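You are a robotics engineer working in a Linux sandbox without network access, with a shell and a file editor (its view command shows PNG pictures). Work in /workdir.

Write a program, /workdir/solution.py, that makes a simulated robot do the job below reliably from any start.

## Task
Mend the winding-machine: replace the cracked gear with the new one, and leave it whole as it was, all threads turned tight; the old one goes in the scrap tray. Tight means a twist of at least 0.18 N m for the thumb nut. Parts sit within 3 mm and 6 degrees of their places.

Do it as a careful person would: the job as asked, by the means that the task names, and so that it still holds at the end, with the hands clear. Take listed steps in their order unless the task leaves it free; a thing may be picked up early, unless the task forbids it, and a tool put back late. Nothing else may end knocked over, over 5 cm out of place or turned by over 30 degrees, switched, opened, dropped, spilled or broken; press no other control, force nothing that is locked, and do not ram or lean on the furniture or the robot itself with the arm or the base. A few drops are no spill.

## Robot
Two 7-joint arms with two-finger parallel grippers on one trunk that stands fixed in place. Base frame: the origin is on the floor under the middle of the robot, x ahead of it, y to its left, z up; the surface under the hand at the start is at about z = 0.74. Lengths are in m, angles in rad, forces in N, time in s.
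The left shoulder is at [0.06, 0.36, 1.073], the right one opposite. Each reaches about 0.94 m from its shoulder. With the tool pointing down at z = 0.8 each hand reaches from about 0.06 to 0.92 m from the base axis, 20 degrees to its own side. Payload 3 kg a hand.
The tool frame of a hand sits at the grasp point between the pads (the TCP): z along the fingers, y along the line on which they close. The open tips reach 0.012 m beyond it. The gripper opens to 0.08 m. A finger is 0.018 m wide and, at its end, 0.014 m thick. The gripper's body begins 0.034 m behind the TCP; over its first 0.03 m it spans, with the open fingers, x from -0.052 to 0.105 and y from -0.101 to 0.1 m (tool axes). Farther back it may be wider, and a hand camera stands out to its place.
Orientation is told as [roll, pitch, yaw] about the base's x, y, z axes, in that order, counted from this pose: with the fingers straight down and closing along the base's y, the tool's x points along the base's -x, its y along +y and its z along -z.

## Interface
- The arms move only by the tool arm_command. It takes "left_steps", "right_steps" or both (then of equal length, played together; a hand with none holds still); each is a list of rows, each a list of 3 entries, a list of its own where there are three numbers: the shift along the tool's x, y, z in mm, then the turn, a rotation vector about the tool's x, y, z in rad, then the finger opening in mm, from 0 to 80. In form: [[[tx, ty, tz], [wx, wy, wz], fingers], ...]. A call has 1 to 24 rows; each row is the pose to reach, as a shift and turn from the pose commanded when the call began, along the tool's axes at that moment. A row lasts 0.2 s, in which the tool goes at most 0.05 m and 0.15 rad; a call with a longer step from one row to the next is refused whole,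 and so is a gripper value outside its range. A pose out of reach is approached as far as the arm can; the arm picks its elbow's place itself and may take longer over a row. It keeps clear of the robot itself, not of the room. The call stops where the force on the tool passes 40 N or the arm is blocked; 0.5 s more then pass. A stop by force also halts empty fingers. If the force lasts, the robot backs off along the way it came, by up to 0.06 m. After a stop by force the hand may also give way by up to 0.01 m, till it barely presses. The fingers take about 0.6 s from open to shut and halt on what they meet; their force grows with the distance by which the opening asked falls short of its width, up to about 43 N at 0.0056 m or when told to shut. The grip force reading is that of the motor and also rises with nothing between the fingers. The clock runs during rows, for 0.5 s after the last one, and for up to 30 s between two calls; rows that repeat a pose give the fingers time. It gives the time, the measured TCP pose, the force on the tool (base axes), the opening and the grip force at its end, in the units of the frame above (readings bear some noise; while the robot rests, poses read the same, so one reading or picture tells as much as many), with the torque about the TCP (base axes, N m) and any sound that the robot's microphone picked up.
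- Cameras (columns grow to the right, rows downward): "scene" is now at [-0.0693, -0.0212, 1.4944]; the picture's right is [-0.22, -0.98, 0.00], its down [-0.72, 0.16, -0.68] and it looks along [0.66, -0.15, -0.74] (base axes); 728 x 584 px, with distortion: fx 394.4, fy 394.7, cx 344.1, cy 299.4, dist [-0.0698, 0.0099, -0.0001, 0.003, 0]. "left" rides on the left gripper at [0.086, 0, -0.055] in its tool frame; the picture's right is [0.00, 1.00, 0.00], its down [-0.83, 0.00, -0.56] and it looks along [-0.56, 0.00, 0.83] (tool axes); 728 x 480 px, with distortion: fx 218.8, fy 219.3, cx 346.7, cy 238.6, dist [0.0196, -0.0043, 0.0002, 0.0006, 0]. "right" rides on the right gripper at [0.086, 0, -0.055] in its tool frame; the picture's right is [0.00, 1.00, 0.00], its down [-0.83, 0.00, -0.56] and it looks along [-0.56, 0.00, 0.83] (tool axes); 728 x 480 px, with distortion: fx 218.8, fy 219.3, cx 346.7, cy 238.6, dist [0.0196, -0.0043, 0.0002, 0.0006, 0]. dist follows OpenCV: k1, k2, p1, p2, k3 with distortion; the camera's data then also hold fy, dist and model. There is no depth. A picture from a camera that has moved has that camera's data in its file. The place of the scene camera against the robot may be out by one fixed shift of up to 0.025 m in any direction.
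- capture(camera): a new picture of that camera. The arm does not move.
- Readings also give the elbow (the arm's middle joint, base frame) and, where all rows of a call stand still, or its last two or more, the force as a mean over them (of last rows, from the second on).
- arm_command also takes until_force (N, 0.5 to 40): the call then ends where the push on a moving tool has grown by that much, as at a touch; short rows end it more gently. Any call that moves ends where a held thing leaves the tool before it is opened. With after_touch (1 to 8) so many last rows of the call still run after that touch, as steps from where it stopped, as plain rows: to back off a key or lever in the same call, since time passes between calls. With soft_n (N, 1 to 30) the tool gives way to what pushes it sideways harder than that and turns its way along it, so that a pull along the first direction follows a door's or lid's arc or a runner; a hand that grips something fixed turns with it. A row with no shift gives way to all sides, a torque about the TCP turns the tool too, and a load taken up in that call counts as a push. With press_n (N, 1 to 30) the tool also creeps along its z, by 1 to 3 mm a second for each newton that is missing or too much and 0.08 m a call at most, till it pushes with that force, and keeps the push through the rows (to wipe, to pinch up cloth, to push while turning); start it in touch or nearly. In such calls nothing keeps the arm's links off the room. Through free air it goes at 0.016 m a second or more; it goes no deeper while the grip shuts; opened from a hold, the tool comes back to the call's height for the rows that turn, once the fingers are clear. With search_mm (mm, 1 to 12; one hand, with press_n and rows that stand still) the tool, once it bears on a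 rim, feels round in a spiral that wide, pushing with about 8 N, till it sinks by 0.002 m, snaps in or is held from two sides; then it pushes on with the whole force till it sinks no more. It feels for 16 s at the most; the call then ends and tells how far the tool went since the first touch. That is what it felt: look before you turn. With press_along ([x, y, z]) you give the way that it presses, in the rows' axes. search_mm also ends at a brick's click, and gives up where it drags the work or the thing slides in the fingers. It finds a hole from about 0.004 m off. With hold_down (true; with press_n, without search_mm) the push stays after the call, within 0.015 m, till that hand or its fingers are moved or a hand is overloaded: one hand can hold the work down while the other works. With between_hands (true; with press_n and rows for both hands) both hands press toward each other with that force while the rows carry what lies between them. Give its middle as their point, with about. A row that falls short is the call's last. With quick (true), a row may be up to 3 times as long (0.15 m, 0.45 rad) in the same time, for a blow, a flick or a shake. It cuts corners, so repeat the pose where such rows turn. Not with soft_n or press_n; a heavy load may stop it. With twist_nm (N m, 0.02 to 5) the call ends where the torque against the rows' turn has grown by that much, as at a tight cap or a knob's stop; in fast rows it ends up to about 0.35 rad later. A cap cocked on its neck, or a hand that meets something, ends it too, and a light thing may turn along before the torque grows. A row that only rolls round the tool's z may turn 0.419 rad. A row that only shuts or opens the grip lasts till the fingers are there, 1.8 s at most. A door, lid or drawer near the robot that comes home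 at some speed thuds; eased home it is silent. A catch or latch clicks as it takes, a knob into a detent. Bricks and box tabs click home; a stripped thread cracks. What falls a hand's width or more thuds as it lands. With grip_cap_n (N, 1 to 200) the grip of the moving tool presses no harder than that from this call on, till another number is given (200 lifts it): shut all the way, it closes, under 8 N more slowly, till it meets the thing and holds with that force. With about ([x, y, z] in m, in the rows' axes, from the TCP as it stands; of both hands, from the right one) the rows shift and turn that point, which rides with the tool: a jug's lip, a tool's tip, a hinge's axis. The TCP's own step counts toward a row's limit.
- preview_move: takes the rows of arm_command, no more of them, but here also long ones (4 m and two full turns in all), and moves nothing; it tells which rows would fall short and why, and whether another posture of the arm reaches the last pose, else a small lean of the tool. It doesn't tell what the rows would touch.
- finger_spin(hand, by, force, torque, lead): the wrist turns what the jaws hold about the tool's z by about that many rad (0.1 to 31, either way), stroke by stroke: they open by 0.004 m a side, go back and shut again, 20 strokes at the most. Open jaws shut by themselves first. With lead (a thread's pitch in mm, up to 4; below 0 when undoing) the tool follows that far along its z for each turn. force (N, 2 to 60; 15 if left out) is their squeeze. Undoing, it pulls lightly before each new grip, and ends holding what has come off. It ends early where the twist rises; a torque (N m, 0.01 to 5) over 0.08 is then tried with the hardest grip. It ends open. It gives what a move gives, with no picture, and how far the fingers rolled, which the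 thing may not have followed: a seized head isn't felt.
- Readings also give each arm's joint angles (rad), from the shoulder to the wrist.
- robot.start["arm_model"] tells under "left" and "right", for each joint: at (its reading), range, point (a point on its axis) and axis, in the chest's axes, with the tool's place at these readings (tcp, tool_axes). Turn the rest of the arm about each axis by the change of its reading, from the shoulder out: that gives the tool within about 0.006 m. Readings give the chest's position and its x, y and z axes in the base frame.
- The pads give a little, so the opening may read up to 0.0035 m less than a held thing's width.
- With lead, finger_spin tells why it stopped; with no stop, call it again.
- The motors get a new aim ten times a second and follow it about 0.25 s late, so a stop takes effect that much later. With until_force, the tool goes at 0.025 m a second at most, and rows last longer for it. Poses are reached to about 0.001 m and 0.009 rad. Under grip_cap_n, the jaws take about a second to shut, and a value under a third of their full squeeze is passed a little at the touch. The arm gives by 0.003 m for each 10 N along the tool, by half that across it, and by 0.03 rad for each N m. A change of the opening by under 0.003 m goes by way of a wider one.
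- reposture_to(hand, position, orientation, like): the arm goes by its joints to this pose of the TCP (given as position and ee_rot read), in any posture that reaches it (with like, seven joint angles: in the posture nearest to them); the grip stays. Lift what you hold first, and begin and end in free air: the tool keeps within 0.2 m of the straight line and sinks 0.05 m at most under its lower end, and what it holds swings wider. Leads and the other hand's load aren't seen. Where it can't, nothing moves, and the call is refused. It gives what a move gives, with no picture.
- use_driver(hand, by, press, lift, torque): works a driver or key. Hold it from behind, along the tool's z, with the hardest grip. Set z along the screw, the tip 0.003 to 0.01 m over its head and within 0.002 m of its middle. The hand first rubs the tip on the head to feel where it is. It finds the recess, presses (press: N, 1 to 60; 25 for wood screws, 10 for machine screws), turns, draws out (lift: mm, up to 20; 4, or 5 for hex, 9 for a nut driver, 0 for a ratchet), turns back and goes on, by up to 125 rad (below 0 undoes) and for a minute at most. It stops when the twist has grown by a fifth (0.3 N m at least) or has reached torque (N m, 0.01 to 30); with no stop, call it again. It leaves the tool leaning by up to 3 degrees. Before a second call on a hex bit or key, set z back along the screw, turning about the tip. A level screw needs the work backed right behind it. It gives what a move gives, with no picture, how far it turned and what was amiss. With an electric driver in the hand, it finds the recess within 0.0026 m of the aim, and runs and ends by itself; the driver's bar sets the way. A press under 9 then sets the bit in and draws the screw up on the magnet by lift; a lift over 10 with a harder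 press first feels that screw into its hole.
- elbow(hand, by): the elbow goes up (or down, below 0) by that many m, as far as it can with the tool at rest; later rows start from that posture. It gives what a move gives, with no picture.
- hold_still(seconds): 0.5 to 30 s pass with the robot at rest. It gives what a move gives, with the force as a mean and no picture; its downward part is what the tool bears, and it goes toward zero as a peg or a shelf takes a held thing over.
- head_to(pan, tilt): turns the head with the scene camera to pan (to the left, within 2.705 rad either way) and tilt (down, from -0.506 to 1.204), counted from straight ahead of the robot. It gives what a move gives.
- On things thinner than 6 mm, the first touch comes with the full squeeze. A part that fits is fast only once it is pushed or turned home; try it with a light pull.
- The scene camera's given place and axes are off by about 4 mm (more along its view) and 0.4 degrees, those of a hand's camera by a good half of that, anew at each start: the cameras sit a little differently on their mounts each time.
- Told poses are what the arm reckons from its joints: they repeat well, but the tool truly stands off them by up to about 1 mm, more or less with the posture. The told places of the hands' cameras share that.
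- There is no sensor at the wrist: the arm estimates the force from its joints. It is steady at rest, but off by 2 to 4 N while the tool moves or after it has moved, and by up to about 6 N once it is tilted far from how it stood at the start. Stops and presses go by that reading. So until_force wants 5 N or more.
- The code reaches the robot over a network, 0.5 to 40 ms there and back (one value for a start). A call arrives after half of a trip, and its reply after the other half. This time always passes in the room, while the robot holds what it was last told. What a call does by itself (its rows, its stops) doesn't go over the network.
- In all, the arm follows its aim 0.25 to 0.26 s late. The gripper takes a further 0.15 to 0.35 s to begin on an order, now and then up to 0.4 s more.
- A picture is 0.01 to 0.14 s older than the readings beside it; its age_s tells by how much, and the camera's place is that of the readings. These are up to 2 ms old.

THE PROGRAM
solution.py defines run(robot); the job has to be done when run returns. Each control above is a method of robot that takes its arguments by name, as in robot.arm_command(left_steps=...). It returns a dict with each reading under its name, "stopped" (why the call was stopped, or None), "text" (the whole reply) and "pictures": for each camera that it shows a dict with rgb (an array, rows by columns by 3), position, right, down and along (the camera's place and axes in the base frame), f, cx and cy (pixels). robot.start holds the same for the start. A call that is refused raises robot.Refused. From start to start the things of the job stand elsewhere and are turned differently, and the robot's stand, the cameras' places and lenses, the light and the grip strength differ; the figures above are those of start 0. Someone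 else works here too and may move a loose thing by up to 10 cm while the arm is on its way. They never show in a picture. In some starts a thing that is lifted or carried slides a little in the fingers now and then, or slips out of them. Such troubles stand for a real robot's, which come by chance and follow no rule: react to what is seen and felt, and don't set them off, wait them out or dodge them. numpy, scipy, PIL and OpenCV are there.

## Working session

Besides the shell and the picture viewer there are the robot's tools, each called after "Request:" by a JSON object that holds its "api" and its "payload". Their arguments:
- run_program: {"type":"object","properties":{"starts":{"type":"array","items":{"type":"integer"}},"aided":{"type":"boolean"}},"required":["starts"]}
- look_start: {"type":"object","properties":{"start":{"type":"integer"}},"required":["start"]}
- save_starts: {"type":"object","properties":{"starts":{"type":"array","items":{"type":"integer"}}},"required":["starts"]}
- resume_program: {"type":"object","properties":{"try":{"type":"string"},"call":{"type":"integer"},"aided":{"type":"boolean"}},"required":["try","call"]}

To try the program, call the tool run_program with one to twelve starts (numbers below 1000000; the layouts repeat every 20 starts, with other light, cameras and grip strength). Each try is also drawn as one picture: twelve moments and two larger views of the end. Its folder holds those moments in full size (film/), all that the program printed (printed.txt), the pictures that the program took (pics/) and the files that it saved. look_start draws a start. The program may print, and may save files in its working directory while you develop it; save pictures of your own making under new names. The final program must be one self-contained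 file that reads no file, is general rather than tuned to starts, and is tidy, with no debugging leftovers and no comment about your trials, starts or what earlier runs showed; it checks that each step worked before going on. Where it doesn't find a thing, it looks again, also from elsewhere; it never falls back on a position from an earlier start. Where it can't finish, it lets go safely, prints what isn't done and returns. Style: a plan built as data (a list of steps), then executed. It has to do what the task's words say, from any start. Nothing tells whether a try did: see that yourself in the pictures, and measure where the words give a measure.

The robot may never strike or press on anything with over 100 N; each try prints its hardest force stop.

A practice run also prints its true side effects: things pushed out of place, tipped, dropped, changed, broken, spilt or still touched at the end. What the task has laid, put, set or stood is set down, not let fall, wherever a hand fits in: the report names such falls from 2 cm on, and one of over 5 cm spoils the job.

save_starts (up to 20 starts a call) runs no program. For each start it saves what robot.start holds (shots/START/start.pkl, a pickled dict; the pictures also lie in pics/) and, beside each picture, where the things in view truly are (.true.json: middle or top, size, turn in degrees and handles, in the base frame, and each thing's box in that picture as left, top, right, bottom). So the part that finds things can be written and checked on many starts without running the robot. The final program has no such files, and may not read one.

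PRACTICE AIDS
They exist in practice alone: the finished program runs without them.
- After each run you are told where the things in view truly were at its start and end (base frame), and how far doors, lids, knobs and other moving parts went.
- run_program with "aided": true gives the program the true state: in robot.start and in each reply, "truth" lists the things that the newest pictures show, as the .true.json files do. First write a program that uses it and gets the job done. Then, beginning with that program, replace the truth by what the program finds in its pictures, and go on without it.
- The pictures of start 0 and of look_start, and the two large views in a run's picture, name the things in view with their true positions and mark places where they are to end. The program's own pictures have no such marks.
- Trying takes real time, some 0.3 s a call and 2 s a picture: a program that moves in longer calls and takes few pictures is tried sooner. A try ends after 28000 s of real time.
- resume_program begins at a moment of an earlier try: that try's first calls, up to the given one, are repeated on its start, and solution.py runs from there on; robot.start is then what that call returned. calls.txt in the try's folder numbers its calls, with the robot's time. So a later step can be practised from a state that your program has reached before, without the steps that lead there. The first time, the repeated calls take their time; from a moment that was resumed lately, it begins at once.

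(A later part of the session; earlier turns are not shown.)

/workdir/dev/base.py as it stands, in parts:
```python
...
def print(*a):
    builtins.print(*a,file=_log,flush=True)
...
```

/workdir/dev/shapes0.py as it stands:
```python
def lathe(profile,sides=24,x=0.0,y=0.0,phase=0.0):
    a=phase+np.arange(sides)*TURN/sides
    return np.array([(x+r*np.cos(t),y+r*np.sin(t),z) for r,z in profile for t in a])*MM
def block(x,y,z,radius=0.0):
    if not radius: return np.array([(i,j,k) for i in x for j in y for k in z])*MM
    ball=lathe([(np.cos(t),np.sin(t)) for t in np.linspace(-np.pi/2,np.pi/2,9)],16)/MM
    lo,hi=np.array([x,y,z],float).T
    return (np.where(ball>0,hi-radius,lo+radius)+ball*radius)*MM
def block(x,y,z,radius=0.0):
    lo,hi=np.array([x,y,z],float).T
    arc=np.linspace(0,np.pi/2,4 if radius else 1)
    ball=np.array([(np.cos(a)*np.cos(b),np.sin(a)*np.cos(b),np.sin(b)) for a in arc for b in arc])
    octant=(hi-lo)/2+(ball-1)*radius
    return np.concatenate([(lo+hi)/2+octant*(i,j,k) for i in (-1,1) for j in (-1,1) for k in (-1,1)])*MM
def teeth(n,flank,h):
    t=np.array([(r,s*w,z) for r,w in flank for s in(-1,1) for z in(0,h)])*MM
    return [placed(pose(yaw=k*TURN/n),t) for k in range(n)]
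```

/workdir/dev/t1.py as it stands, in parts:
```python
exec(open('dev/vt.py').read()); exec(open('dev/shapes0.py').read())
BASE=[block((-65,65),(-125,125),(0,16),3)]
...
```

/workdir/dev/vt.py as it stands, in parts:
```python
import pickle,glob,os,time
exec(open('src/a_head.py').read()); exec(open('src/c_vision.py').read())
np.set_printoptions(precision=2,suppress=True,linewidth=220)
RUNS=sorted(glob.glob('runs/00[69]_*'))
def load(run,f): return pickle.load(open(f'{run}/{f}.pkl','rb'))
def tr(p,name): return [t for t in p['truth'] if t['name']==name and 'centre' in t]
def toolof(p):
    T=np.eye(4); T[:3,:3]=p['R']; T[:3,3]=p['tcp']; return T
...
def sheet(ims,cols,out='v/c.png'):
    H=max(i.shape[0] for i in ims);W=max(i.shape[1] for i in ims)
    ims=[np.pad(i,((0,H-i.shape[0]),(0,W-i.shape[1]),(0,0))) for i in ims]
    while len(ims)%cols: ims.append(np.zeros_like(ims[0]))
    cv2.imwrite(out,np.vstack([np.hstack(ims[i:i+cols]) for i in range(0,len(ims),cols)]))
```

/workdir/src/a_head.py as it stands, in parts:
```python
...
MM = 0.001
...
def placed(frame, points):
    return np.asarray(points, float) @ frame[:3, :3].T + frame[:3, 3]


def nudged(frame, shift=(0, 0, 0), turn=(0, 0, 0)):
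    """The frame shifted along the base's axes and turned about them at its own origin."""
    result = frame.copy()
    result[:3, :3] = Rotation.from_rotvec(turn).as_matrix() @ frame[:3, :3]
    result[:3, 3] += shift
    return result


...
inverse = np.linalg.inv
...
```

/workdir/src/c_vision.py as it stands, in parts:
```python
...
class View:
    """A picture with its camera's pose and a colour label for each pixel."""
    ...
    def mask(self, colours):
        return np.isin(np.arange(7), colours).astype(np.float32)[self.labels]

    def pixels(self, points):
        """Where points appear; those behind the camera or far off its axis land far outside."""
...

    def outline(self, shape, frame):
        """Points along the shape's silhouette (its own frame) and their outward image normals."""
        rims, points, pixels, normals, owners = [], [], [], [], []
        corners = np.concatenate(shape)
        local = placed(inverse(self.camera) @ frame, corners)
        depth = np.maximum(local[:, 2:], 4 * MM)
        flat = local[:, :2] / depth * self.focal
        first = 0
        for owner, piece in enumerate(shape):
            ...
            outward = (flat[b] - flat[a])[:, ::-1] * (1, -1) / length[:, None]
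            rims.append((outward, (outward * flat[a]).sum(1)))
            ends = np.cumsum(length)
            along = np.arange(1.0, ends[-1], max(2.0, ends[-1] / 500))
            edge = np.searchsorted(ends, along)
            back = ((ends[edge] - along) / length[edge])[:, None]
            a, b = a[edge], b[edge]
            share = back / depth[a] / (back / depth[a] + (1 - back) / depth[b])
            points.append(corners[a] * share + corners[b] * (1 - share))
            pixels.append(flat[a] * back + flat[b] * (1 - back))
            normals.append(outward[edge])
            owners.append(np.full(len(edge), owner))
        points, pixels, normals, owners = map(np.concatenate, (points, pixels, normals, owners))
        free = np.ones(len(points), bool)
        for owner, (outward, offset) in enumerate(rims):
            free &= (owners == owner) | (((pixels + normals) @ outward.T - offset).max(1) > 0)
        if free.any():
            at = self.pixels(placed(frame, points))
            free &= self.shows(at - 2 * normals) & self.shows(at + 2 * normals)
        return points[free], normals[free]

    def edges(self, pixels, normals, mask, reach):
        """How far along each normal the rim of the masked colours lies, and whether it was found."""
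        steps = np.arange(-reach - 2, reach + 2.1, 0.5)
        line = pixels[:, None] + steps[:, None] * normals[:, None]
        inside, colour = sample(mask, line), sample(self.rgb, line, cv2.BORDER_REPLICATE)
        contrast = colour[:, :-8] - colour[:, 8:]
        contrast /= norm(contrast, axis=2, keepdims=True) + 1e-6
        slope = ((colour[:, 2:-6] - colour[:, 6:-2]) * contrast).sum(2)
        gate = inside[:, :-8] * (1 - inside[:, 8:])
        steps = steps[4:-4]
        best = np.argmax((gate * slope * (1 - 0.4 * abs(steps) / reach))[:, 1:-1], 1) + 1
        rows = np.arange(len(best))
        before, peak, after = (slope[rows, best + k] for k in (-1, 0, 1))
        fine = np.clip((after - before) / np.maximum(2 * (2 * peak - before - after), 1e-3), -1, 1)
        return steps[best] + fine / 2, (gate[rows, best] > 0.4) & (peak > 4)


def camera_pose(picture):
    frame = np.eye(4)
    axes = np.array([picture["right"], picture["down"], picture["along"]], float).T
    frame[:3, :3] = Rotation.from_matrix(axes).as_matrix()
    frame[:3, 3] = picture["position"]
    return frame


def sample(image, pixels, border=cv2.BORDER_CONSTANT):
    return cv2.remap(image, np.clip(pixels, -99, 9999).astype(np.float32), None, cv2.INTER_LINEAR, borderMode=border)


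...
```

```bash
cd /workdir; cat dev/base.py; echo -----; cat dev/e8.py; echo ----; cat dev/mont.py
```

```text
import numpy as np, cv2, pickle
from scipy.spatial.transform import Rotation as Rot
R0=np.diag([-1.,1.,-1.])
def rot(yaw=0,pitch=0,roll=0): return Rot.from_euler('xyz',[roll,pitch,yaw]).as_matrix()@R0
class Arm:
    def __init__(s,robot,side):
        s.r=robot; s.side=side; s.take(robot.start); s.cp=s.p.copy(); s.cR=s.R.copy(); s.g=80 if s.w>0.078 else (0 if s.gf>5 else s.w*1000)
    def take(s,o):
        s.o=o; h=s.side
        s.p=np.array(o[h+'_position']); e=o[h+'_ee_rot']; s.e=e; s.R=rot(e[2],e[1],e[0]); s.w=o[h+'_gripper_width']; s.f=np.array(o[h+'_ft_force']); s.gf=o[h+'_grip_force']; s.t=o[h+'_wrist_torque']
    def show(s,tag=''):
        extra=[l[:90] if l.startswith('stopped') else l for l in s.o['text'].split('\n') if not l.startswith(('zzz','left','right','chest','head','time_s'))]
        print(tag,'t',s.o['time_s'],'p',s.p,'e',s.e,'f',s.f,'tq',s.t,'w',s.w,'gf',s.gf,extra)
    def sync(s): s.cp=s.p.copy(); s.cR=s.R.copy()
    def go(s,p=None,R=None,g=None,v=0.045,w=0.14,hold=0,**kw):
        p=s.cp if p is None else np.array(p,float); R=s.cR if R is None else R
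        if g is not None: s.g=g
        while True:
            d=s.cR.T@(p-s.cp); rv=Rot.from_matrix(s.cR.T@R).as_rotvec()
            n=max(1,int(np.ceil(max(np.linalg.norm(d)/v,np.linalg.norm(rv)/w))))
            m=min(n,24-hold)
            rows=[[list(d*1000*(i+1)/n),list(rv*(i+1)/n),s.g] for i in range(m)]
            rows+= [rows[-1]]*hold
            o=s.r.arm_command(**{s.side+'_steps':rows},**kw); s.take(o)
            s.cp=s.cp+s.cR@d*m/n; s.cR=s.cR@Rot.from_rotvec(rv*m/n).as_matrix()
            if o['stopped'] or 'press_n' in kw: s.sync(); return o
            if m==n: return o
    def snap(s,name,cam=None):
        cam=cam or s.side
        o=s.r.capture(camera=cam); pic=o['pictures'][cam]
        pic['tcp']=s.p; pic['R']=s.R; pic['w']=s.w; pic['truth']=o.get('truth')
        pickle.dump(pic,open(name+'.pkl','wb')); cv2.imwrite(name+'.png',pic['rgb'][:,:,::-1]); return o
def truth(o,name):
    t=o['truth']
    if isinstance(t,dict): t=t['things']
    return [x for x in t if x['name']==name and 'centre' in x]
def tshow(o,*names):
    for n in names:
        for t in truth(o,n): print('   T',n,t['centre'],t['size'],t['yaw'],t['tilt'],t['foot_top_z'])
import builtins
_log=open('log.txt','w')
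def print(*a):
    builtins.print(*a,file=_log,flush=True)
np.set_printoptions(precision=4,suppress=True,linewidth=200)
import time
def rollrows(a0,a1,g,dz=0):
    n=int(np.ceil(abs(a1-a0)/0.41))
    return [[[0,0,dz*(i+1)/n],[0,0,a0+(a1-a0)*(i+1)/n],g] for i in range(n)]
def roll(a,ang,g,pre=None,post=None,dz=0,**kw):
    rows=([[[0,0,0],[0,0,0],pre]] if pre is not None else [])+rollrows(0,ang,g,dz)
    if post is not None: rows.append(rows[-1][:2]+[post])
    o=a.r.arm_command(**{a.side+'_steps':rows},**kw); a.take(o); a.g=rows[-1][2]
    a.cp=a.cp+a.cR@np.array([0,0,dz/1000]); a.cR=a.cR@Rot.from_rotvec([0,0,ang]).as_matrix()
    if o['stopped']: a.sync()
    return o
def tl(o,*names):
    print('   T',[(n[-6:],t['centre'],t['yaw'],t['tilt'],t['foot_top_z'][0]) for n in names for t in truth(o,n)])
def grip(a,g,**kw):
    o=a.r.arm_command(**{a.side+'_steps':[[[0,0,0],[0,0,0],g]]},**kw); a.take(o); a.g=g; return o
def xy(p,z): return np.array([p[0],p[1],z])
def q7(a): return a.o[a.side+'_joint angles'][6]
def unspin(a,turns):
    left=turns*2*np.pi
    while left>0.01:
        roll(a,1.93-q7(a),35,pre=35 if a.g==0 else None)
        ang=min(left,q7(a)+3.5)
        roll(a,-ang,0,pre=0,dz=-ang/2/np.pi); left-=ang
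        a.show('stroke %.2f'%ang); print('   ',a.o['right_joint angles']); tl(a.o,'thumb nut','winder base')
def yaw_to(a,yaw):
    cur=np.arctan2(-a.cR[1,0],-a.cR[0,0]); d=(cur-yaw+np.pi)%(2*np.pi)-np.pi
    if q7(a)+d>2.3: d-=2*np.pi
    if q7(a)+d<-3.8: d+=2*np.pi
    if abs(d)>0.01: roll(a,d,a.g)
def setdown(a,K,z,g,name):
    a.go(xy(K,a.cp[2])); a.go(xy(K,z+0.006)); a.go(xy(K,z-0.004),v=0.002,until_force=6); a.show('set '+name); grip(a,g); a.go(xy(K,max(0.835,z+0.06))); tl(a.o,name)
def brief(a,tag):
    extra=[l[:60] if l.startswith('stopped in') else l for l in a.o['text'].split('\n') if not l.startswith(('left','right','chest','head','time_s'))]
    print(tag,'t',a.o['time_s'],a.p,'yaw',a.e[2],'f',a.f,'tz',a.t[2],'w',a.w,extra)
def probe(a,T,z0,zh,offs,name,yaws=()):
    R=a.cR.copy()
    for off,dy in [(o,0) for o in offs]+[((0,0),y) for y in yaws]:
        Q=xy(T,0)+[off[0]/1000,off[1]/1000,0]; Rq=Rot.from_rotvec([0,0,np.radians(dy)]).as_matrix()@R
        a.go(xy(Q,z0),Rq); a.go(xy(Q,zh-0.003),Rq,v=0.002,until_force=8); brief(a,f'{name} off {off} {dy} above home {1000*(a.p[2]-zh):.1f}'); tl(a.o,name,'winder base')
        a.go(xy(a.cp,z0),v=0.01)
    a.go(xy(T,z0),R)
def search(a,T,z0,zh,off,name,press=10):
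    R=a.cR.copy()
    Q=xy(T,0)+[off[0]/1000,off[1]/1000,0]; a.go(xy(Q,z0),R)
    a.go(hold=3,press_n=press,search_mm=4); brief(a,f'{name} search {off} above home {1000*(a.p[2]-zh):.1f}'); tl(a.o,name,'winder base')
def pick(a,K,z,yaw,g,name,up=0.85):
    a.go(xy(K,max(a.cp[2],0.85)),rot(yaw),g=g); a.go(xy(K,z+0.04)); a.snap(name+'_pre'); a.go(xy(K,z)); grip(a,0); brief(a,name+' grip'); a.go(xy(K,up),v=0.02)
import json
_tr=open('trace.jsonl','w')
_take=Arm.take
def _t(s,o):
    _take(s,o); _tr.write(json.dumps({k:v for k,v in o.items() if k not in('pictures','arm_model','text')},default=str)+'\n'); _tr.flush()
Arm.take=_t
-----
def run(robot):
    t0=time.time(); print('t0',t0)
    a=Arm(robot,'right'); l=Arm(robot,'left')
    def base(o=None):
        t=truth(o or a.o,'winder base')
        if t: B[:2]=t[0]['centre'][:2]
        return B
    B=np.zeros(3); base(robot.start)
    TR=np.array(truth(robot.start,'scrap tray')[0]['centre'])
    l.go([0.40,0.42,1.05])
    a.go(B+[0.02,0,0.93],rot()); a.snap('cal0')
    roll(a,1.57,80); a.snap('cal1'); roll(a,-3.14,80); a.snap('cal2'); roll(a,-1.57,80); a.snap('cal3'); roll(a,3.14,80)
    P=base()+[0,-0.043,0]
    a.go(P+[0,0,0.90],rot(),g=50); a.snap('cone_over'); a.go(P+[0,0,0.85]); grip(a,0); a.show('cone grip'); a.snap('cone_grip')
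    a.go(P+[0,0,0.875],v=0.01); setdown(a,B+[-0.14,0.22,0],0.808,50,'winding cone') if a.go(B+[-0.1,-0.043,0.875]) else 0
    a.snap('cone_park')
    A=base()+[0,0.03,0]
    a.go(A+[0,0,0.868],rot(-0.52),g=34); a.go(A+[0,0,0.845]); a.snap('cap_over'); a.go(A+[0,0,0.8195]); grip(a,0); a.show('cap grip'); tl(a.o,'axle cap','winder base')
    a.go(A+[0,0,0.822],v=0.001);a.show('cap pull'); tl(a.o,'axle cap','winder base')
    a.go(A+[0,0,0.855],v=0.01); a.show('cap up'); a.snap('cap_up'); a.go(B+[-0.11,0.08,0.855],rot())
    setdown(a,B+[-0.11,0.08,0],0.7655,36,'axle cap'); a.snap('cap_park')
    A=base()+[0,0.03,0]
    a.go(xy(a.cp,0.855));a.go(A+[0,0,0.855],rot(-0.52),g=44); a.snap('crank_over'); a.go(A+[0,0,0.806]); grip(a,0); a.show('crank grip'); a.snap('crank_grip')
    a.go(A+[0,0,0.84],v=0.01); setdown(a,B+[-0.10,-0.11,0],0.765,44,'crank'); a.snap('crank_park')
    for k,v in enumerate([-0.1,0.1]):
        N=base()+[0,v,0]
        a.go(N+[0,0,0.835],rot(),g=35); a.snap(f'nut{k}_over'); a.go(N+[0,0,0.806])
        unspin(a,6.75)
        a.go(xy(a.cp,0.835),v=0.005); a.show('nut up'); yaw_to(a,0); a.snap(f'nut{k}_up')
        setdown(a,B+[-0.105,[-0.04,0.02][k],0],0.766,36,'thumb nut'); a.snap(f'nut{k}_park')
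    base(); a.go(B+[0,0,0.835]); a.snap('bridge_front'); yaw_to(a,np.pi/2); a.go(B+[0,0,0.83],rot(np.pi/2),g=50); a.snap('bridge_over')
    a.go(B+[0,0,0.7965]); grip(a,0); a.show('bridge grip'); a.snap('bridge_grip')
    a.go(B+[0,0,0.81],v=0.003);a.show('bridge lift'); tl(a.o,'gear bridge','winder base','pinion','cracked gear')
    a.go(B+[0,0,0.835],v=0.01); a.show('bridge up'); tl(a.o,'gear bridge','winder base','pinion','cracked gear'); a.snap('bridge_up')
    setdown(a,B+[-0.175,0,0],0.7645,50,'gear bridge'); a.snap('bridge_park')
    a.go(B+[0,0,0.85]); yaw_to(a,0); a.go(B+[0.03,0.0,0.84],rot(),g=80); a.snap('open_front'); base()
    a.go(B+[-0.05,-0.3,0.92]); a.snap('gear_far')
    l.take(a.o)
    if B[1]<-0.17: l=a
    A=B+[0,0.03,0]
    l.go(A+[0,0,0.95],rot(-0.52)); l.go(A+[0,0,0.85]); l.snap('old_over80'); l.go(A+[0,0,0.835],g=34); l.snap('old_over')
    l.go(A+[0,0,0.798],rot(0)); grip(l,0); l.show('old grip'); l.snap('old_grip')
    l.go(A+[0,0,0.85],v=0.008); l.show('old up'); tl(l.o,'winder base','pinion','cracked gear'); l.snap('old_up')
    setdown(l,TR,0.784,40,'cracked gear'); l.snap('old_park'); l.go([0.40,0.42,1.05] if l is not a else B+[0,0,0.9])
    a.take(l.o); a.go(B+[0.03,0.0,0.84]); a.snap('bare_front'); a.go(B+[0.07,0.03,0.835]); a.snap('bare_top'); a.snap('scene_bare','scene')
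    a.go(B+[-0.05,-0.3,0.92]); o=a.snap('gear_far2')
    G=np.array(truth(o,'gear')[0]['centre']); a.go(xy(G+[0.05,0,0],0.815)); o=a.snap('gear_top'); tl(o,'gear')
    G=np.array(truth(o,'gear')[0]['centre']); gy=np.radians((truth(o,'gear')[0]['yaw']+90+30)%60-30)
    pick(a,G,0.7875,gy,34,'gear',up=0.86); a.go(xy(A,0.86),rot(0)); a.snap('gear_hover'); tl(a.o,'gear')
    search(a,A,0.851,0.8055,(0,0),'gear'); tl(a.o,'pinion'); grip(a,34); a.go(xy(A,0.85),rot(0)); a.snap('gear_done')
    pick(a,B+[-0.175,0,0],0.7645,np.pi/2,50,'bridge'); a.go(xy(B,0.85)); a.go(xy(B,0.832)); a.snap('bridge_hover')
    search(a,B,0.82,0.7965,(0,0),'gear bridge'); grip(a,50); a.go(xy(B,0.85)); a.snap('bridge_done'); yaw_to(a,0); a.go(xy(B+[0.06,0,0],0.835)); a.snap('hubs_top')
    print('took',time.time()-t0)
----
import sys,cv2,numpy as np
# mont.py out cols scale rot180 crop(x0,y0,x1,y1 or -) files...
out,cols,sc,r180,crop=sys.argv[1],int(sys.argv[2]),float(sys.argv[3]),int(sys.argv[4]),sys.argv[5]
ims=[]
for f in sys.argv[6:]:
    im=cv2.imread(f)
    if crop!='-':
        x0,y0,x1,y1=map(int,crop.split(',')); im=im[y0:y1,x0:x1]
    if r180: im=im[::-1,::-1]
    im=cv2.resize(im,None,fx=sc,fy=sc,interpolation=cv2.INTER_CUBIC if sc>1 else cv2.INTER_AREA)
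    lab=f.replace('runs/','').replace('.png','')[-34:]
    cv2.putText(im,lab,(3,12),0,0.42,(0,0,0),3);cv2.putText(im,lab,(3,12),0,0.42,(0,255,255),1)
    ims.append(im)
H=max(i.shape[0] for i in ims);W=max(i.shape[1] for i in ims)
ims=[np.pad(i,((0,H-i.shape[0]),(0,W-i.shape[1]),(0,0))) for i in ims]
while len(ims)%cols: ims.append(np.zeros_like(ims[0]))
cv2.imwrite(out,np.vstack([np.hstack(ims[i:i+cols]) for i in range(0,len(ims),cols)]))
```

View /workdir/start0/pics/000_scene.png

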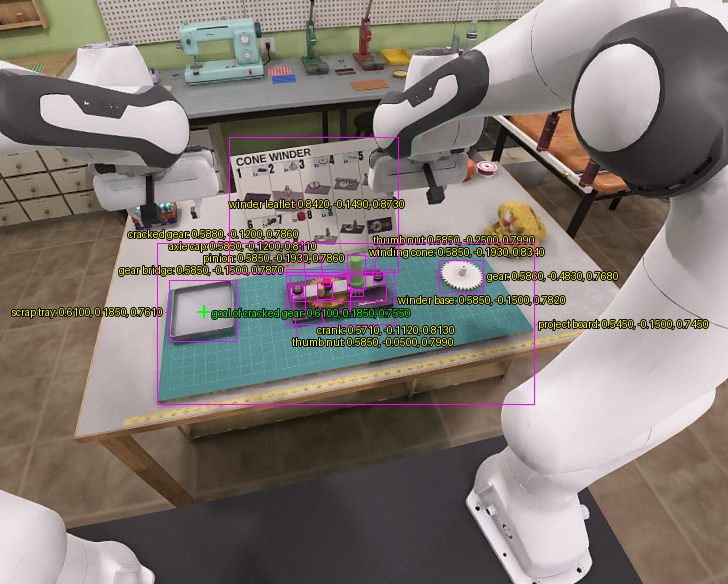

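```bash
cd /workdir; R=runs/009_start4; python dev/mont.py v/a.png 3 0.9 1 - $R/cal0.png $R/cone_over.png $R/cap_over.png $R/nut0_over.png $R/bridge_over.png $R/open_front.png $R/gear_top.png $R/gear_hover.png $R/bridge_hover.png; ls $R | head -100 | tr '\n' ' '; python -c "
import pickle
p=pickle.load(open('shots/0/start.pkl','rb'))
print(p.keys())
for k,v in p['pictures'].items(): print(k,{a:b for a,b in v.items() if a!='rgb'})
print(p['arm_model'])
"; cat shots/0/pics/*scene*.true.json | head -c 3500
```

```text
bare_front.pkl bare_front.png bare_top.pkl bare_top.png bridge_done.pkl bridge_done.png bridge_front.pkl bridge_front.png bridge_grip.pkl bridge_grip.png bridge_hover.pkl bridge_hover.png bridge_over.pkl bridge_over.png bridge_park.pkl bridge_park.png bridge_pre.pkl bridge_pre.png bridge_up.pkl bridge_up.png cal0.pkl cal0.png cal1.pkl cal1.png cal2.pkl cal2.png cal3.pkl cal3.png calls.txt cap_over.pkl cap_over.png cap_park.pkl cap_park.png cap_up.pkl cap_up.png cone_grip.pkl cone_grip.png cone_over.pkl cone_over.png cone_park.pkl cone_park.png crank_grip.pkl crank_grip.png crank_over.pkl crank_over.png crank_park.pkl crank_park.png film film.png gear_done.pkl gear_done.png gear_far.pkl gear_far.png gear_far2.pkl gear_far2.png gear_hover.pkl gear_hover.png gear_pre.pkl gear_pre.png gear_top.pkl gear_top.png hubs_top.pkl hubs_top.png log.txt nut0_over.pkl nut0_over.png nut0_park.pkl nut0_park.png nut0_up.pkl nut0_up.png nut1_over.pkl nut1_over.png nut1_park.pkl nut1_park.png nut1_up.pkl nut1_up.png old_grip.pkl old_grip.png old_over.pkl old_over.png old_over80.pkl old_over80.png old_park.pkl old_park.png old_up.pkl old_up.png open_front.pkl open_front.png pics printed.txt scene_bare.pkl scene_bare.png solution.py trace.jsonl dict_keys(['stopped', 'text', 'time_s',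 'left_position', 'left_ee_rot', 'left_ft_force', 'left_wrist_torque', 'left_gripper_width', 'left_grip_force', 'left_joint angles', 'left_elbow', 'right_position', 'right_ee_rot', 'right_ft_force', 'right_wrist_torque', 'right_gripper_width', 'right_grip_force', 'right_joint angles', 'right_elbow', 'chest position', 'chest axes', 'head pan, tilt', 'pictures', 'arm_model'])
scene {'position': array([-0.0693, -0.0212,  1.4944]), 'right': array([-0.2186, -0.9758,  0.    ]), 'down': array([-0.7181,  0.1609, -0.6771]), 'along': array([ 0.6607, -0.148 , -0.7359]), 'f': 394.4, 'cx': 344.1, 'cy': 299.4, 'fy': 394.7, 'dist': array([-0.0698,  0.0099, -0.0001,  0.003 ,  0.    ]), 'model': 'radial', 'age_s': 0.04}
right {'position': array([ 0.509 , -0.3212,  1.0657]), 'right': array([ 9.e-04,  1.e+00, -8.e-04]), 'down': array([ 8.265e-01, -3.000e-04,  5.630e-01]), 'along': array([ 0.563 , -0.0012, -0.8265]), 'f': 218.8, 'cx': 346.7, 'cy': 238.6, 'fy': 219.3, 'dist': array([ 0.0196, -0.0043,  0.0002,  0.0006,  0.    ]), 'model': 'radial', 'age_s': 0.027}
left {'position': array([0.4873, 0.1675, 1.1181]), 'right': array([ 2.e-04,  1.e+00, -0.e+00]), 'down': array([ 8.274e-01, -1.000e-04,  5.616e-01]), 'along': array([ 5.616e-01, -2.000e-04, -8.274e-01]), 'f': 218.8, 'cx': 346.7, 'cy': 238.6, 'fy': 219.3, 'dist': array([ 0.0196, -0.0043,  0.0002,  0.0006,  0.    ]), 'model': 'radial', 'age_s': 0.046}
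{'left': {'at': [0.28309, 0.00855, 0.07575, 2.07904, -0.00122, 1.05453, 0.35884], 'range': [[-2.86234, 2.86234], [-1.72788, 1.72788], [-2.86234, 2.86234], [0.10472, 3.03687], [-2.86234, 2.86234], [-0.57596, 3.12414], [-3.64774, 2.07694]], 'point': [[0.06, 0.36, 0.0], [0.06, 0.36, 0.0], [0.0626, 0.3592, 0.316], [0.1399, 0.3303, 0.3153], [0.4906, 0.1986, 0.1973], [0.4906, 0.1986, 0.1973], [0.5729, 0.1677, 0.0902]], 'axis': [[0.0, 0.0, -1.0], [0.2793, 0.9602, 0.0], [-0.0083, 0.0024, -1.0], [0.3512, 0.9363, -0.0007], [-0.8139, 0.3056, 0.4941], [0.3517, 0.9361, 0.0004], [0.0004, -0.0006, 1.0]], 'slides': [False, False, False, False, False, False, False], 'tcp': [0.5729, 0.1678, -0.0098], 'tool_axes': [[-1.0, 0.0006, 0.0004], [0.0006, 1.0, 0.0006], [-0.0004, 0.0006, -1.0]]}, 'right': {'at': [0.07837, 0.03299, -0.00471, 2.19301, -0.00035, 0.9142, 0.07505], 'range': [[-2.86234, 2.86234], [-1.72788, 1.72788], [-2.86234, 2.86234], [0.10472, 3.03687], [-2.86234, 2.86234], [-0.57596, 3.12414], [-3.64774, 2.07694]], 'point': [[0.06, -0.36, 0.0], [0.06, -0.36, 0.0], [0.0704, -0.3592, 0.3158], [0.1526, -0.3531, 0.3131], [0.5064, -0.327, 0.1446], [0.5064, -0.327, 0.1446], [0.5943, -0.3206, 0.0377]], 'axis': [[0.0, 0.0, 1.0], [-0.0782, 0.9969, 0.0], [0.0328, 0.0026, 0.9995], [-0.0736, 0.9973, -0.0002], [0.7909, 0.0582, -0.6092], [-0.0738, 0.9973, -0.0004], [0.0015, -0.0003, -1.0]], 'slides': [False, False, False, False, False, False, False], 'tcp': [0.5945, -0.3206, -0.0623], 'tool_axes': [[-1.0, 0.0011, -0.0015], [0.0011, 1.0, -0.0003], [0.0015, -0.0003, -1.0]]}}
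{"time_s": 0.0, "things": [{"name": "pinion", "centre": [0.585, -0.193, 0.786], "size": [0.041, 0.041, 0.035], "yaw": -75.0, "tilt": 0, "foot_top_z": [0.769, 0.804], "box": [351, 290, 363, 296]}, {"name": "gear", "centre": [0.586, -0.483, 0.768], "size": [0.113, 0.113, 0.035], "yaw": 34.0, "tilt": 0, "foot_top_z": [0.751, 0.786], "box": [439, 260, 483, 292]}, {"name": "gear bridge", "centre": [0.585, -0.15, 0.787], "size": [0.232, 0.036, 0.008], "yaw": -90.0, "tilt": 0, "foot_top_z": [0.783, 0.791], "box": [290, 275, 386, 301]}, {"name": "crank", "centre": [0.571, -0.112, 0.813], "size": [0.055, 0.028, 0.04], "yaw": 150.0, "tilt": 3, "foot_top_z": [0.791, 0.834], "box": [317, 282, 332, 299]}, {"name": "winding cone", "centre": [0.585, -0.193, 0.834], "size": [0.044, 0.045, 0.082], "yaw": -75.0, "tilt": 0, "foot_top_z": [0.793, 0.875], "box": [347, 255, 365, 289]}, {"name": "axle cap", "centre": [0.585, -0.12, 0.811], "size": [0.018, 0.018, 0.013], "yaw": -90.0, "tilt": 0, "foot_top_z": [0.805, 0.818], "box": [323, 278, 330, 286]}, {"name": "thumb nut", "centre": [0.585, -0.05, 0.799], "size": [0.026, 0.026, 0.016], "yaw": -90.0, "tilt": 0, "foot_top_z": [0.791, 0.807], "box": [292, 285, 303, 295]}, {"name": "thumb nut", "centre": [0.585, -0.25, 0.799], "size": [0.026, 0.026, 0.016], "yaw": -90.0, "tilt": 0, "foot_top_z": [0.791, 0.807], "box": [373, 272, 383, 282]}, {"name": "cracked gear", "centre": [0.588, -0.12, 0.786], "size": [0.113, 0.108, 0.035], "yaw": -90.0, "tilt": 0, "foot_top_z": [0.769, 0.804], "box": [305, 276, 350, 311]}, {"name": "scrap tray", "top": [0.61, 0.185, 0.755], "size": [0.14, 0.15], "yaw": -90.0}, {"name": "winder base", "centre": [0.585, -0.15, 0.782], "size": [0.25, 0.13, 0.062], "yaw": -90.0, "tilt": 0, "foot_top_z": [0.751, 0.813], "box": [286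, 269, 394, 324]}, {"name": "scrap tray", "centre": [0.61, 0.185, 0.761], "size": [0.15, 0.16, 0.02], "yaw": -90.0, "tilt": 0, "foot_top_z": [0.751, 0.771], "box": [169, 280, 236, 341]}, {"name": "project board", "centre": [0.545, -0.15, 0.745], "size": [0.86, 0.33, 0.011], "yaw": -90.0, "tilt": 0, "foot_top_z": [0.74, 0.751], "box": [157, 243, 534, 404]}, {"name": "winder leaflet", "centre": [0.842, -0.149, 0.873], "size": [0.42, 0.193, 0.265], "yaw": -87.0, "tilt": 0, "foot_top_z": [0.74, 1.005], "box": [229, 137, 398, 272]}]}
```

View /workdir/v/a.png

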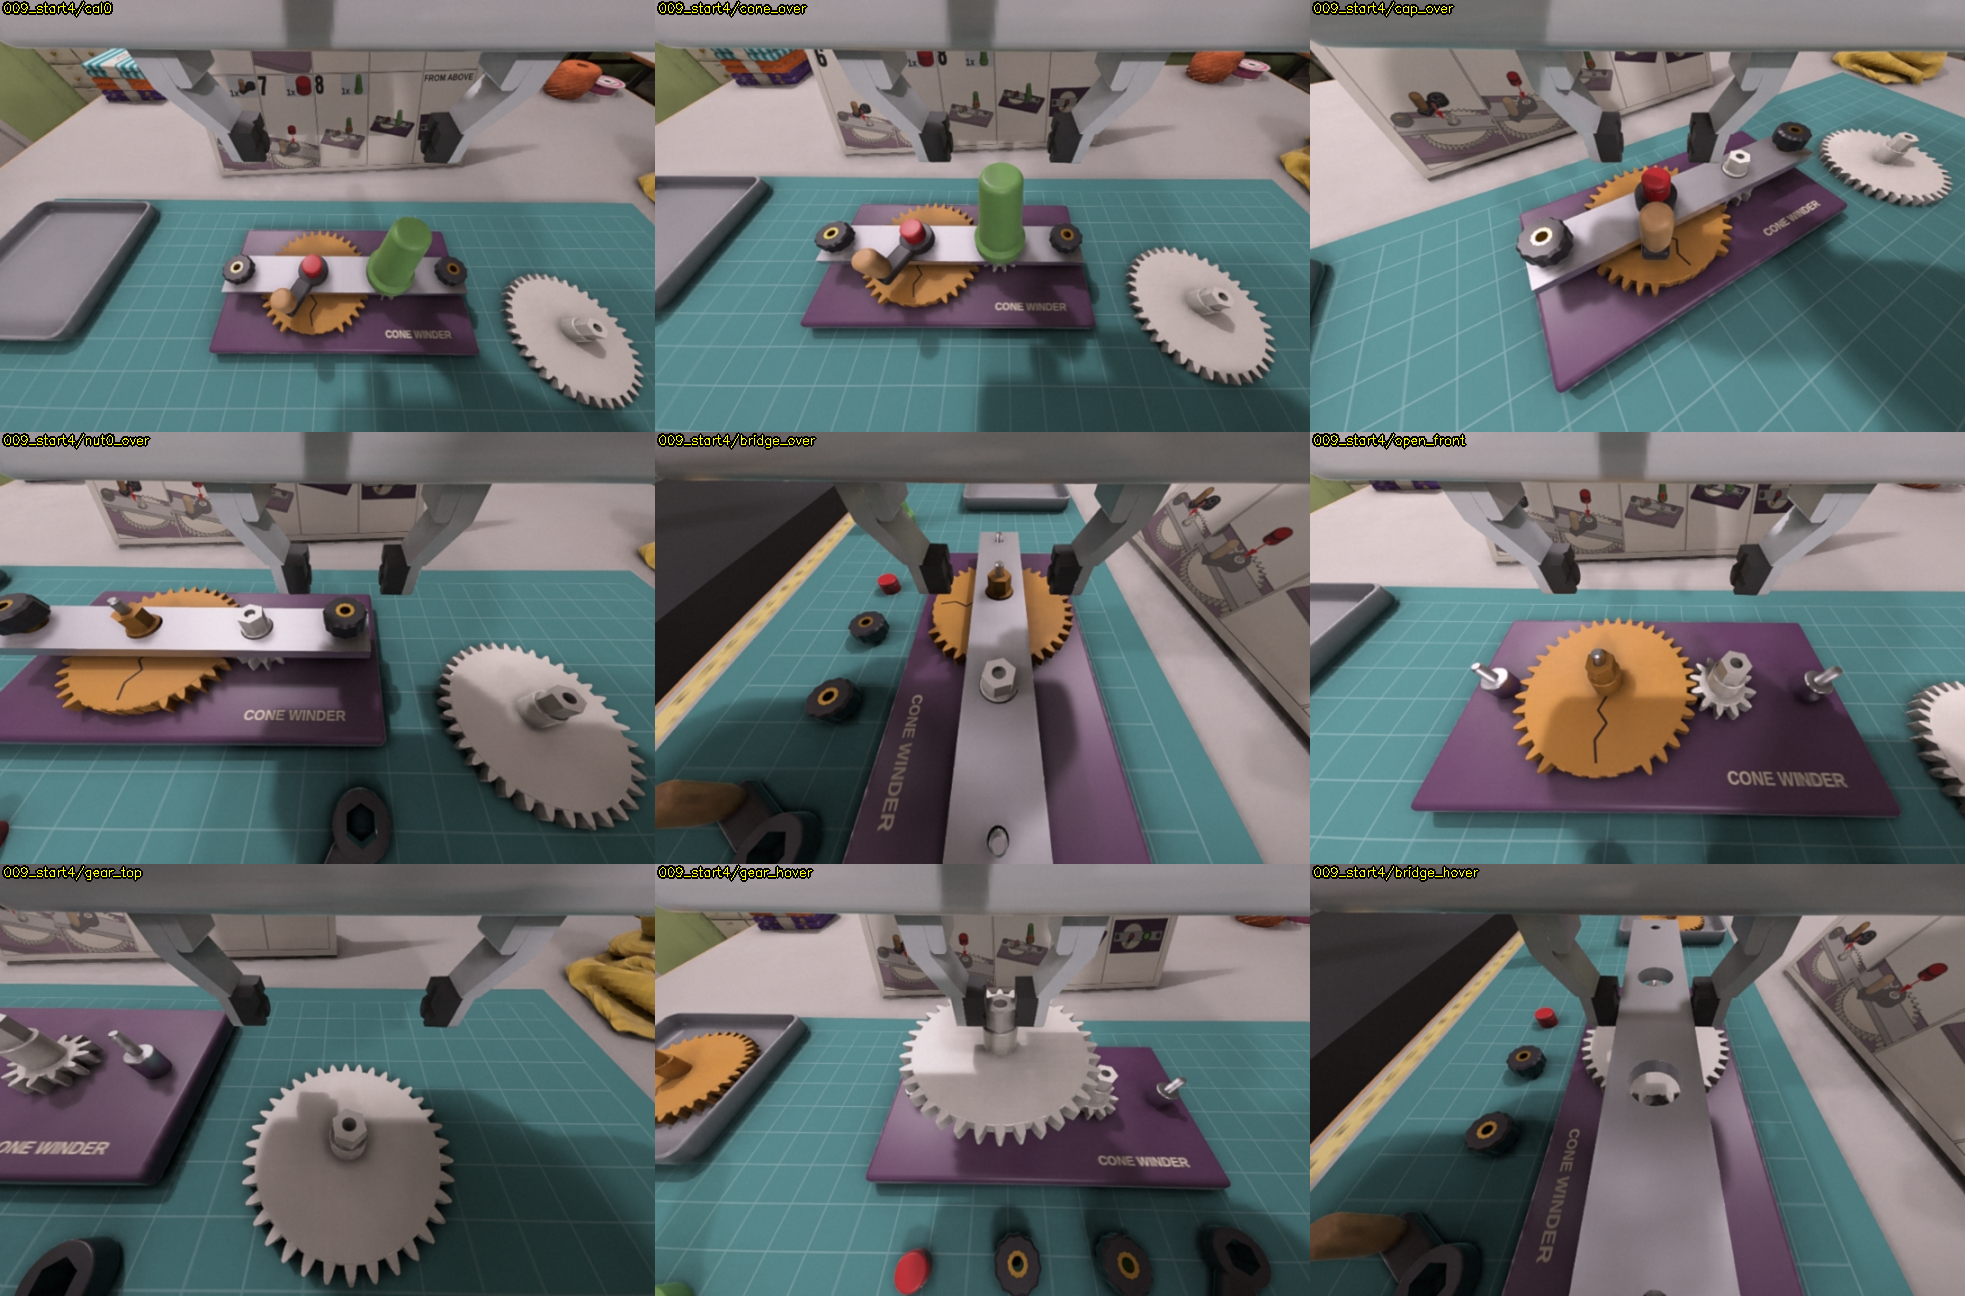

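```bash
cd /workdir; python dev/mont.py v/a.png 2 2.4 1 150,280,550,440 runs/009_start4/cal0.png runs/009_start4/cal1.png runs/009_start5/cal2.png runs/009_start5/cal3.png runs/009_start7/gear_top.png runs/009_start8/nut0_park.png; python - <<'E'
import pickle,glob
for i in range(20):
    p=pickle.load(open(f'shots/{i}/start.pkl','rb'))
    r=p['pictures']['right']; print(i,p['chest position'],p['chest axes'][0],r['f'],r['fy'],r['cx'],r['cy'],r['dist'][:2],p['right_position'],p['right_ee_rot'],p['left_position'])
E
```

```text
0 [-0.0, 0.0, 1.073] [1.0, -0.0002, 0.0] 218.8 219.3 346.7 238.6 [ 0.0196 -0.0043] [0.5945, -0.3207, 1.0105] [0.0, -0.002, -0.002] [0.5728, 0.1676, 1.0632]
1 [-0.0, -0.0001, 1.073] [1.0, -0.0002, 0.0] 218.8 219.3 346.7 238.6 [ 0.0196 -0.0043] [0.4943, -0.2625, 0.9994] [0.0, 0.0, 0.0] [0.5001, 0.2125, 1.0225]
2 [0.0, -0.0001, 1.0731] [1.0, -0.0002, 0.0] 218.8 219.3 346.7 238.6 [ 0.0196 -0.0043] [0.484, -0.3136, 1.0105] [0.0, 0.0, -0.002] [0.5619, 0.1101, 1.0071]
3 [-0.0, -0.0001, 1.073] [1.0, 0.0, 0.0] 218.8 219.3 346.7 238.6 [ 0.0196 -0.0043] [0.4641, -0.3599, 1.0294] [0.0, 0.002, 0.0] [0.4094, 0.0349, 1.0528]
4 [-0.0002, 0.0001, 1.0728] [1.0, -0.0002, 0.0] 218.8 219.3 346.7 238.6 [ 0.0196 -0.0043] [0.4959, -0.2816, 1.0926] [0.0, 0.002, -0.002] [0.4059, 0.0594, 1.0523]
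5 [0.0001, 0.0001, 1.073] [1.0, -0.0002, 0.0] 218.8 219.3 346.7 238.6 [ 0.0196 -0.0043] [0.4317, -0.3107, 1.0393] [0.0, 0.002, 0.0] [0.5536, 0.0265, 1.0303]
6 [-0.0001, -0.0001, 1.0733] [1.0, -0.0002, 0.0] 218.8 219.3 346.7 238.6 [ 0.0196 -0.0043] [0.6311, -0.2788, 1.0013] [0.002, 0.0, 0.0] [0.5376, 0.2346, 1.0476]
7 [-0.0, -0.0, 1.073] [1.0, 0.0, 0.0] 218.8 219.3 346.7 238.6 [ 0.0196 -0.0043] [0.5067, -0.3602, 1.0102] [0.0, 0.0, 0.002] [0.5928, 0.1541, 1.0604]
8 [-0.0, 0.0, 1.0728] [1.0, -0.0002, 0.0] 218.8 219.3 346.7 238.6 [ 0.0196 -0.0043] [0.4404, -0.2958, 1.0126] [0.0, 0.0, 0.0] [0.6259, 0.159, 1.0532]
9 [-0.0001, 0.0, 1.0728] [1.0, 0.0, 0.0] 218.8 219.3 346.7 238.6 [ 0.0196 -0.0043] [0.6017, -0.2407, 1.0196] [0.0, 0.0, 0.001] [0.5323, 0.2489, 1.01]
10 [-0.0001, 0.0, 1.073] [1.0, -0.0002, 0.0] 218.8 219.3 346.7 238.6 [ 0.0196 -0.0043] [0.5902, -0.2955, 1.0816] [0.0, 0.0, 0.0] [0.5909, 0.1432, 0.9956]
11 [0.0003, 0.0, 1.073] [1.0, 0.0, 0.0] 218.8 219.3 346.7 238.6 [ 0.0196 -0.0043] [0.4667, -0.3574, 1.0998] [0.0, 0.0, 0.0] [0.649, 0.2175, 1.0129]
12 [-0.0001, -0.0001, 1.0731] [1.0, 0.0, 0.0] 218.8 219.3 346.7 238.6 [ 0.0196 -0.0043] [0.5232, -0.3649, 1.0295] [0.0, 0.0, 0.0] [0.6299, 0.2218, 1.0711]
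13 [0.0001, -0.0001, 1.073] [1.0, 0.0, 0.0] 218.8 219.3 346.7 238.6 [ 0.0196 -0.0043] [0.5623, -0.2909, 1.0733] [-0.002, -0.004, 0.0] [0.5538, 0.1988, 1.0883]
14 [0.0, 0.0, 1.073] [1.0, 0.0, 0.0] 218.8 219.3 346.7 238.6 [ 0.0196 -0.0043] [0.5249, -0.3651, 1.036] [0.0, 0.0, 0.0] [0.5995, 0.1714, 1.0784]
15 [0.0002, 0.0, 1.0731] [1.0, 0.0, 0.0] 218.8 219.3 346.7 238.6 [ 0.0196 -0.0043] [0.4011, -0.3751, 1.1001] [0.0, 0.0, 0.0] [0.4076, 0.0488, 1.07]
16 [0.0001, -0.0002, 1.0729] [1.0, -0.0002, 0.0] 218.8 219.3 346.7 238.6 [ 0.0196 -0.0043] [0.4443, -0.4512, 1.0239] [0.0, -0.002, 0.0] [0.6226, -0.0062, 1.0571]
17 [0.0, -0.0001, 1.073] [1.0, 0.0, 0.0] 218.8 219.3 346.7 238.6 [ 0.0196 -0.0043] [0.4694, -0.314, 1.0032] [0.0, 0.002, 0.002] [0.5004, 0.1795, 1.0408]
18 [0.0001, -0.0001, 1.0731] [1.0, -0.0002, 0.0] 218.8 219.3 346.7 238.6 [ 0.0196 -0.0043] [0.5643, -0.3169, 1.0217] [0.0, 0.0, -0.002] [0.5208, 0.1485, 1.001]
19 [0.0, 0.0001, 1.0729] [1.0, -0.0002, 0.0] 218.8 219.3 346.7 238.6 [ 0.0196 -0.0043] [0.5451, -0.373, 1.0192] [0.0, 0.002, 0.0] [0.527, 0.1839, 1.0196]
```

View /workdir/v/a.png

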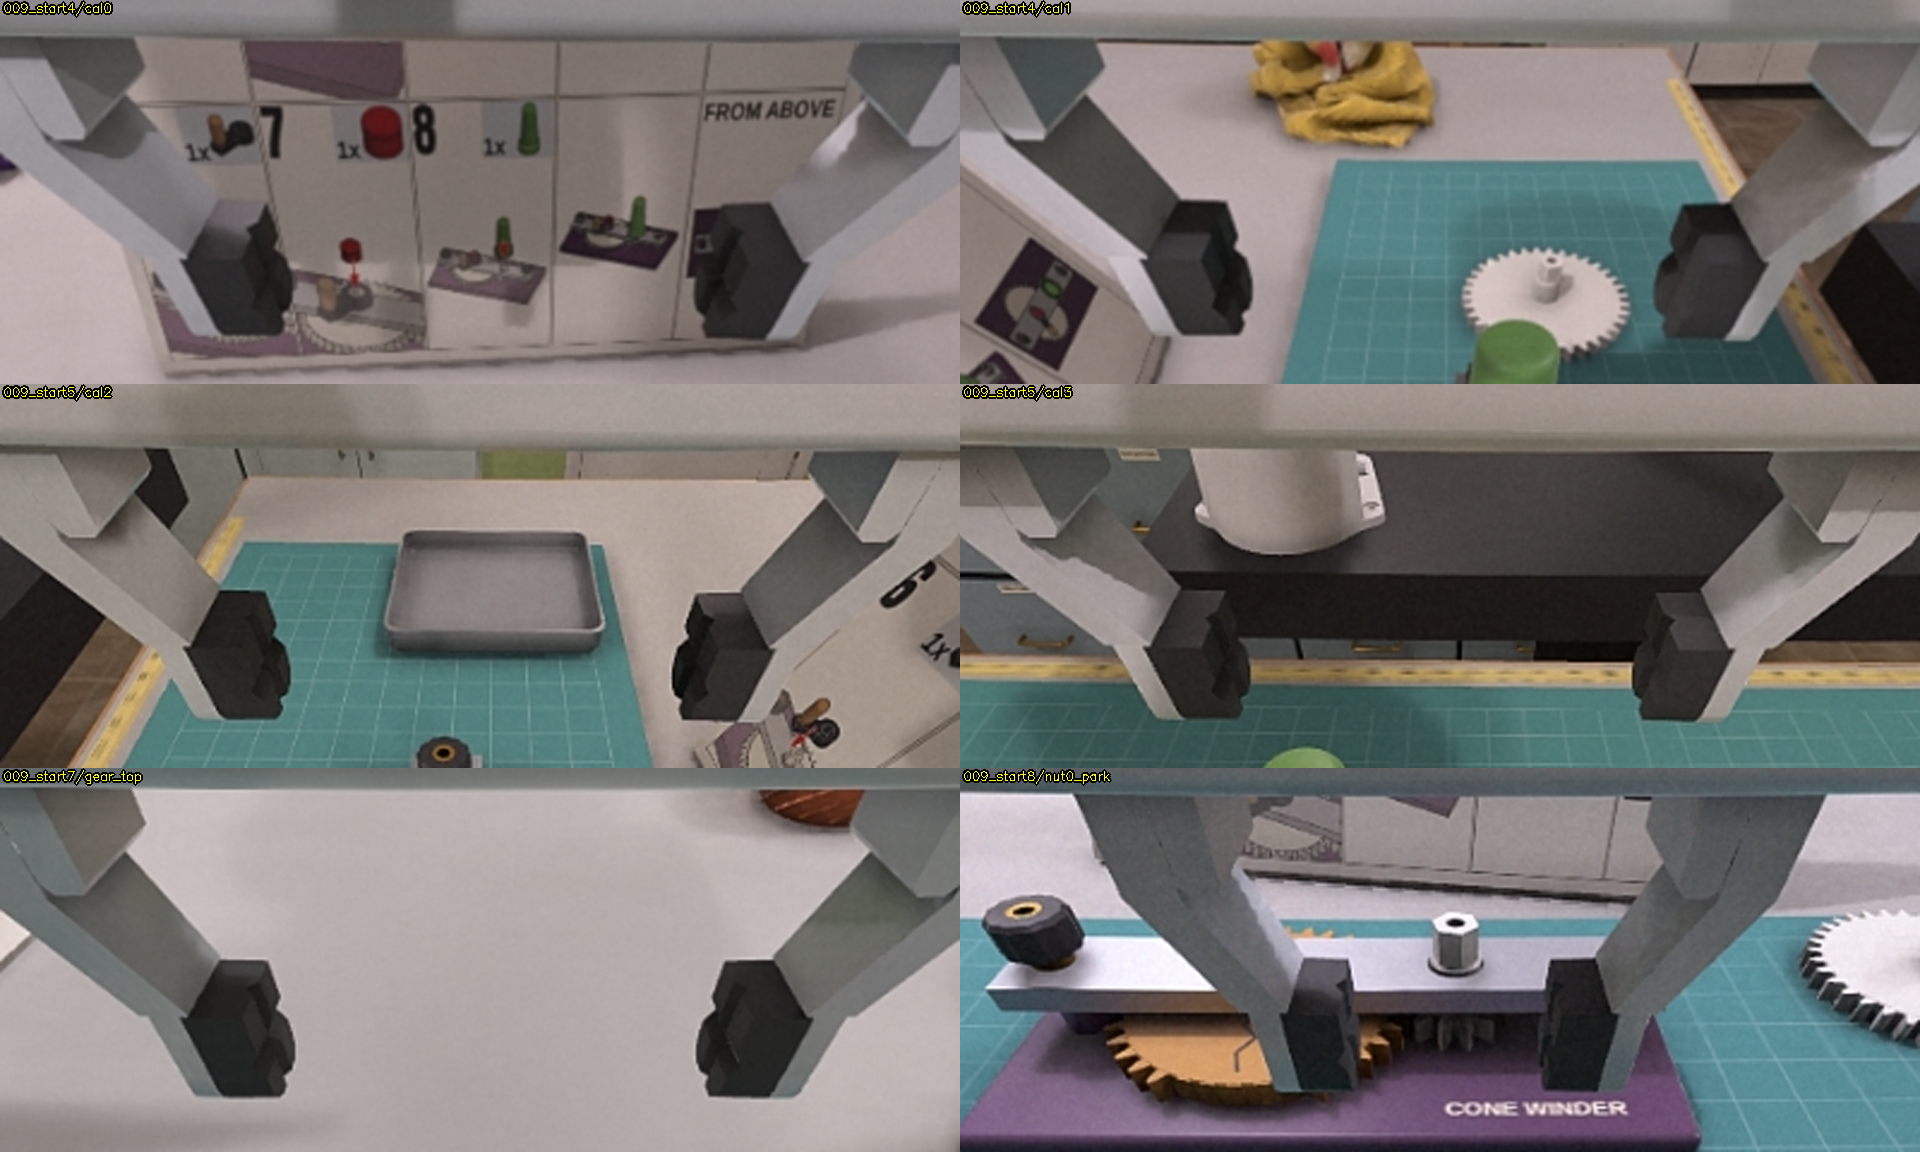

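```bash
cd /workdir; cat > dev/ba.py <<'E'
exec(open('dev/vt.py').read()); exec(open('dev/shapes0.py').read())
import inspect,textwrap
from scipy.optimize import least_squares
src=open('src/c_vision.py').read()
s=textwrap.dedent(src[src.index('    def outline'):src.index('    def edges')])
s=s.replace('def outline','def outline_idx').replace('points.append(corners[a] * share + corners[b] * (1 - share))','points.append(np.c_[corners[a] * share + corners[b] * (1 - share),a,b,share])').replace('placed(frame, points)','placed(frame, points[:,:3])')
exec(s)
def corr(x): return nudged(np.eye(4),np.asarray(x[:3])*MM,np.asarray(x[3:6])*MM)
def observe(view,shape,frame,colours,reach):
    P,n=outline_idx(view,shape,frame)
    if not len(P): return None
    at=view.pixels(placed(frame,P[:,:3])); miss,seen=view.edges(at,n,view.mask(colours),reach)
    q=at+miss[:,None]*n
    return dict(a=P[seen,3].astype(int),b=P[seen,4].astype(int),s=P[seen,5:6],q=q[seen],n=n[seen],tot=len(P))
def resid(view,shape,frame,o):
    c=np.concatenate(shape); P=c[o['a']]*o['s']+c[o['b']]*(1-o['s'])
    return ((view.pixels(placed(frame,P))-o['q'])*o['n']).sum(1)
def ortho(view,z,x0,x1,y0,y1,res=0.001):
    X,Y=np.meshgrid(np.arange(x1,x0,-res),np.arange(y1,y0,-res),indexing='ij')
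    return sample(view.rgb,view.pixels(np.stack([X,Y,np.full_like(X,z)],-1)))
MOUNT=np.eye(4); MOUNT[:3,3]=.086,0,-.055
E
cat > dev/t2.py <<'E'
exec(open('dev/ba.py').read())
# nominal mount from readings
Ms=[]
for run in RUNS:
    for f in ['cal0','cal1','cal2','cal3','cone_over','nut0_over','gear_top','bare_front','bridge_over']:
        p=load(run,f); M=inverse(toolof(p))@camera_pose(p); Ms.append(np.r_[M[:3,3]*1000,Rotation.from_matrix(M[:3,:3]).as_euler('xyz')*1000])
Ms=np.array(Ms); print(Ms.mean(0),Ms.std(0))
ims=[]
for run in RUNS[4:6]:
  for f in ['cal0','cal3']:
    p=load(run,f); v=View(p); c=tr(p,'winder base')[0]['centre']
    ims.append(ortho(v,0.751,c[0]-0.23,c[0]+0.15,c[1]-0.46,c[1]+0.46)[:,:,::-1].astype(np.uint8))
sheet(ims,2)
E
python dev/t2.py
```

```text
[  85.66   -0.05  -55.45 -597.42    0.24 1571.2 ] [0.65 0.68 0.18 0.93 1.02 1.14]
```

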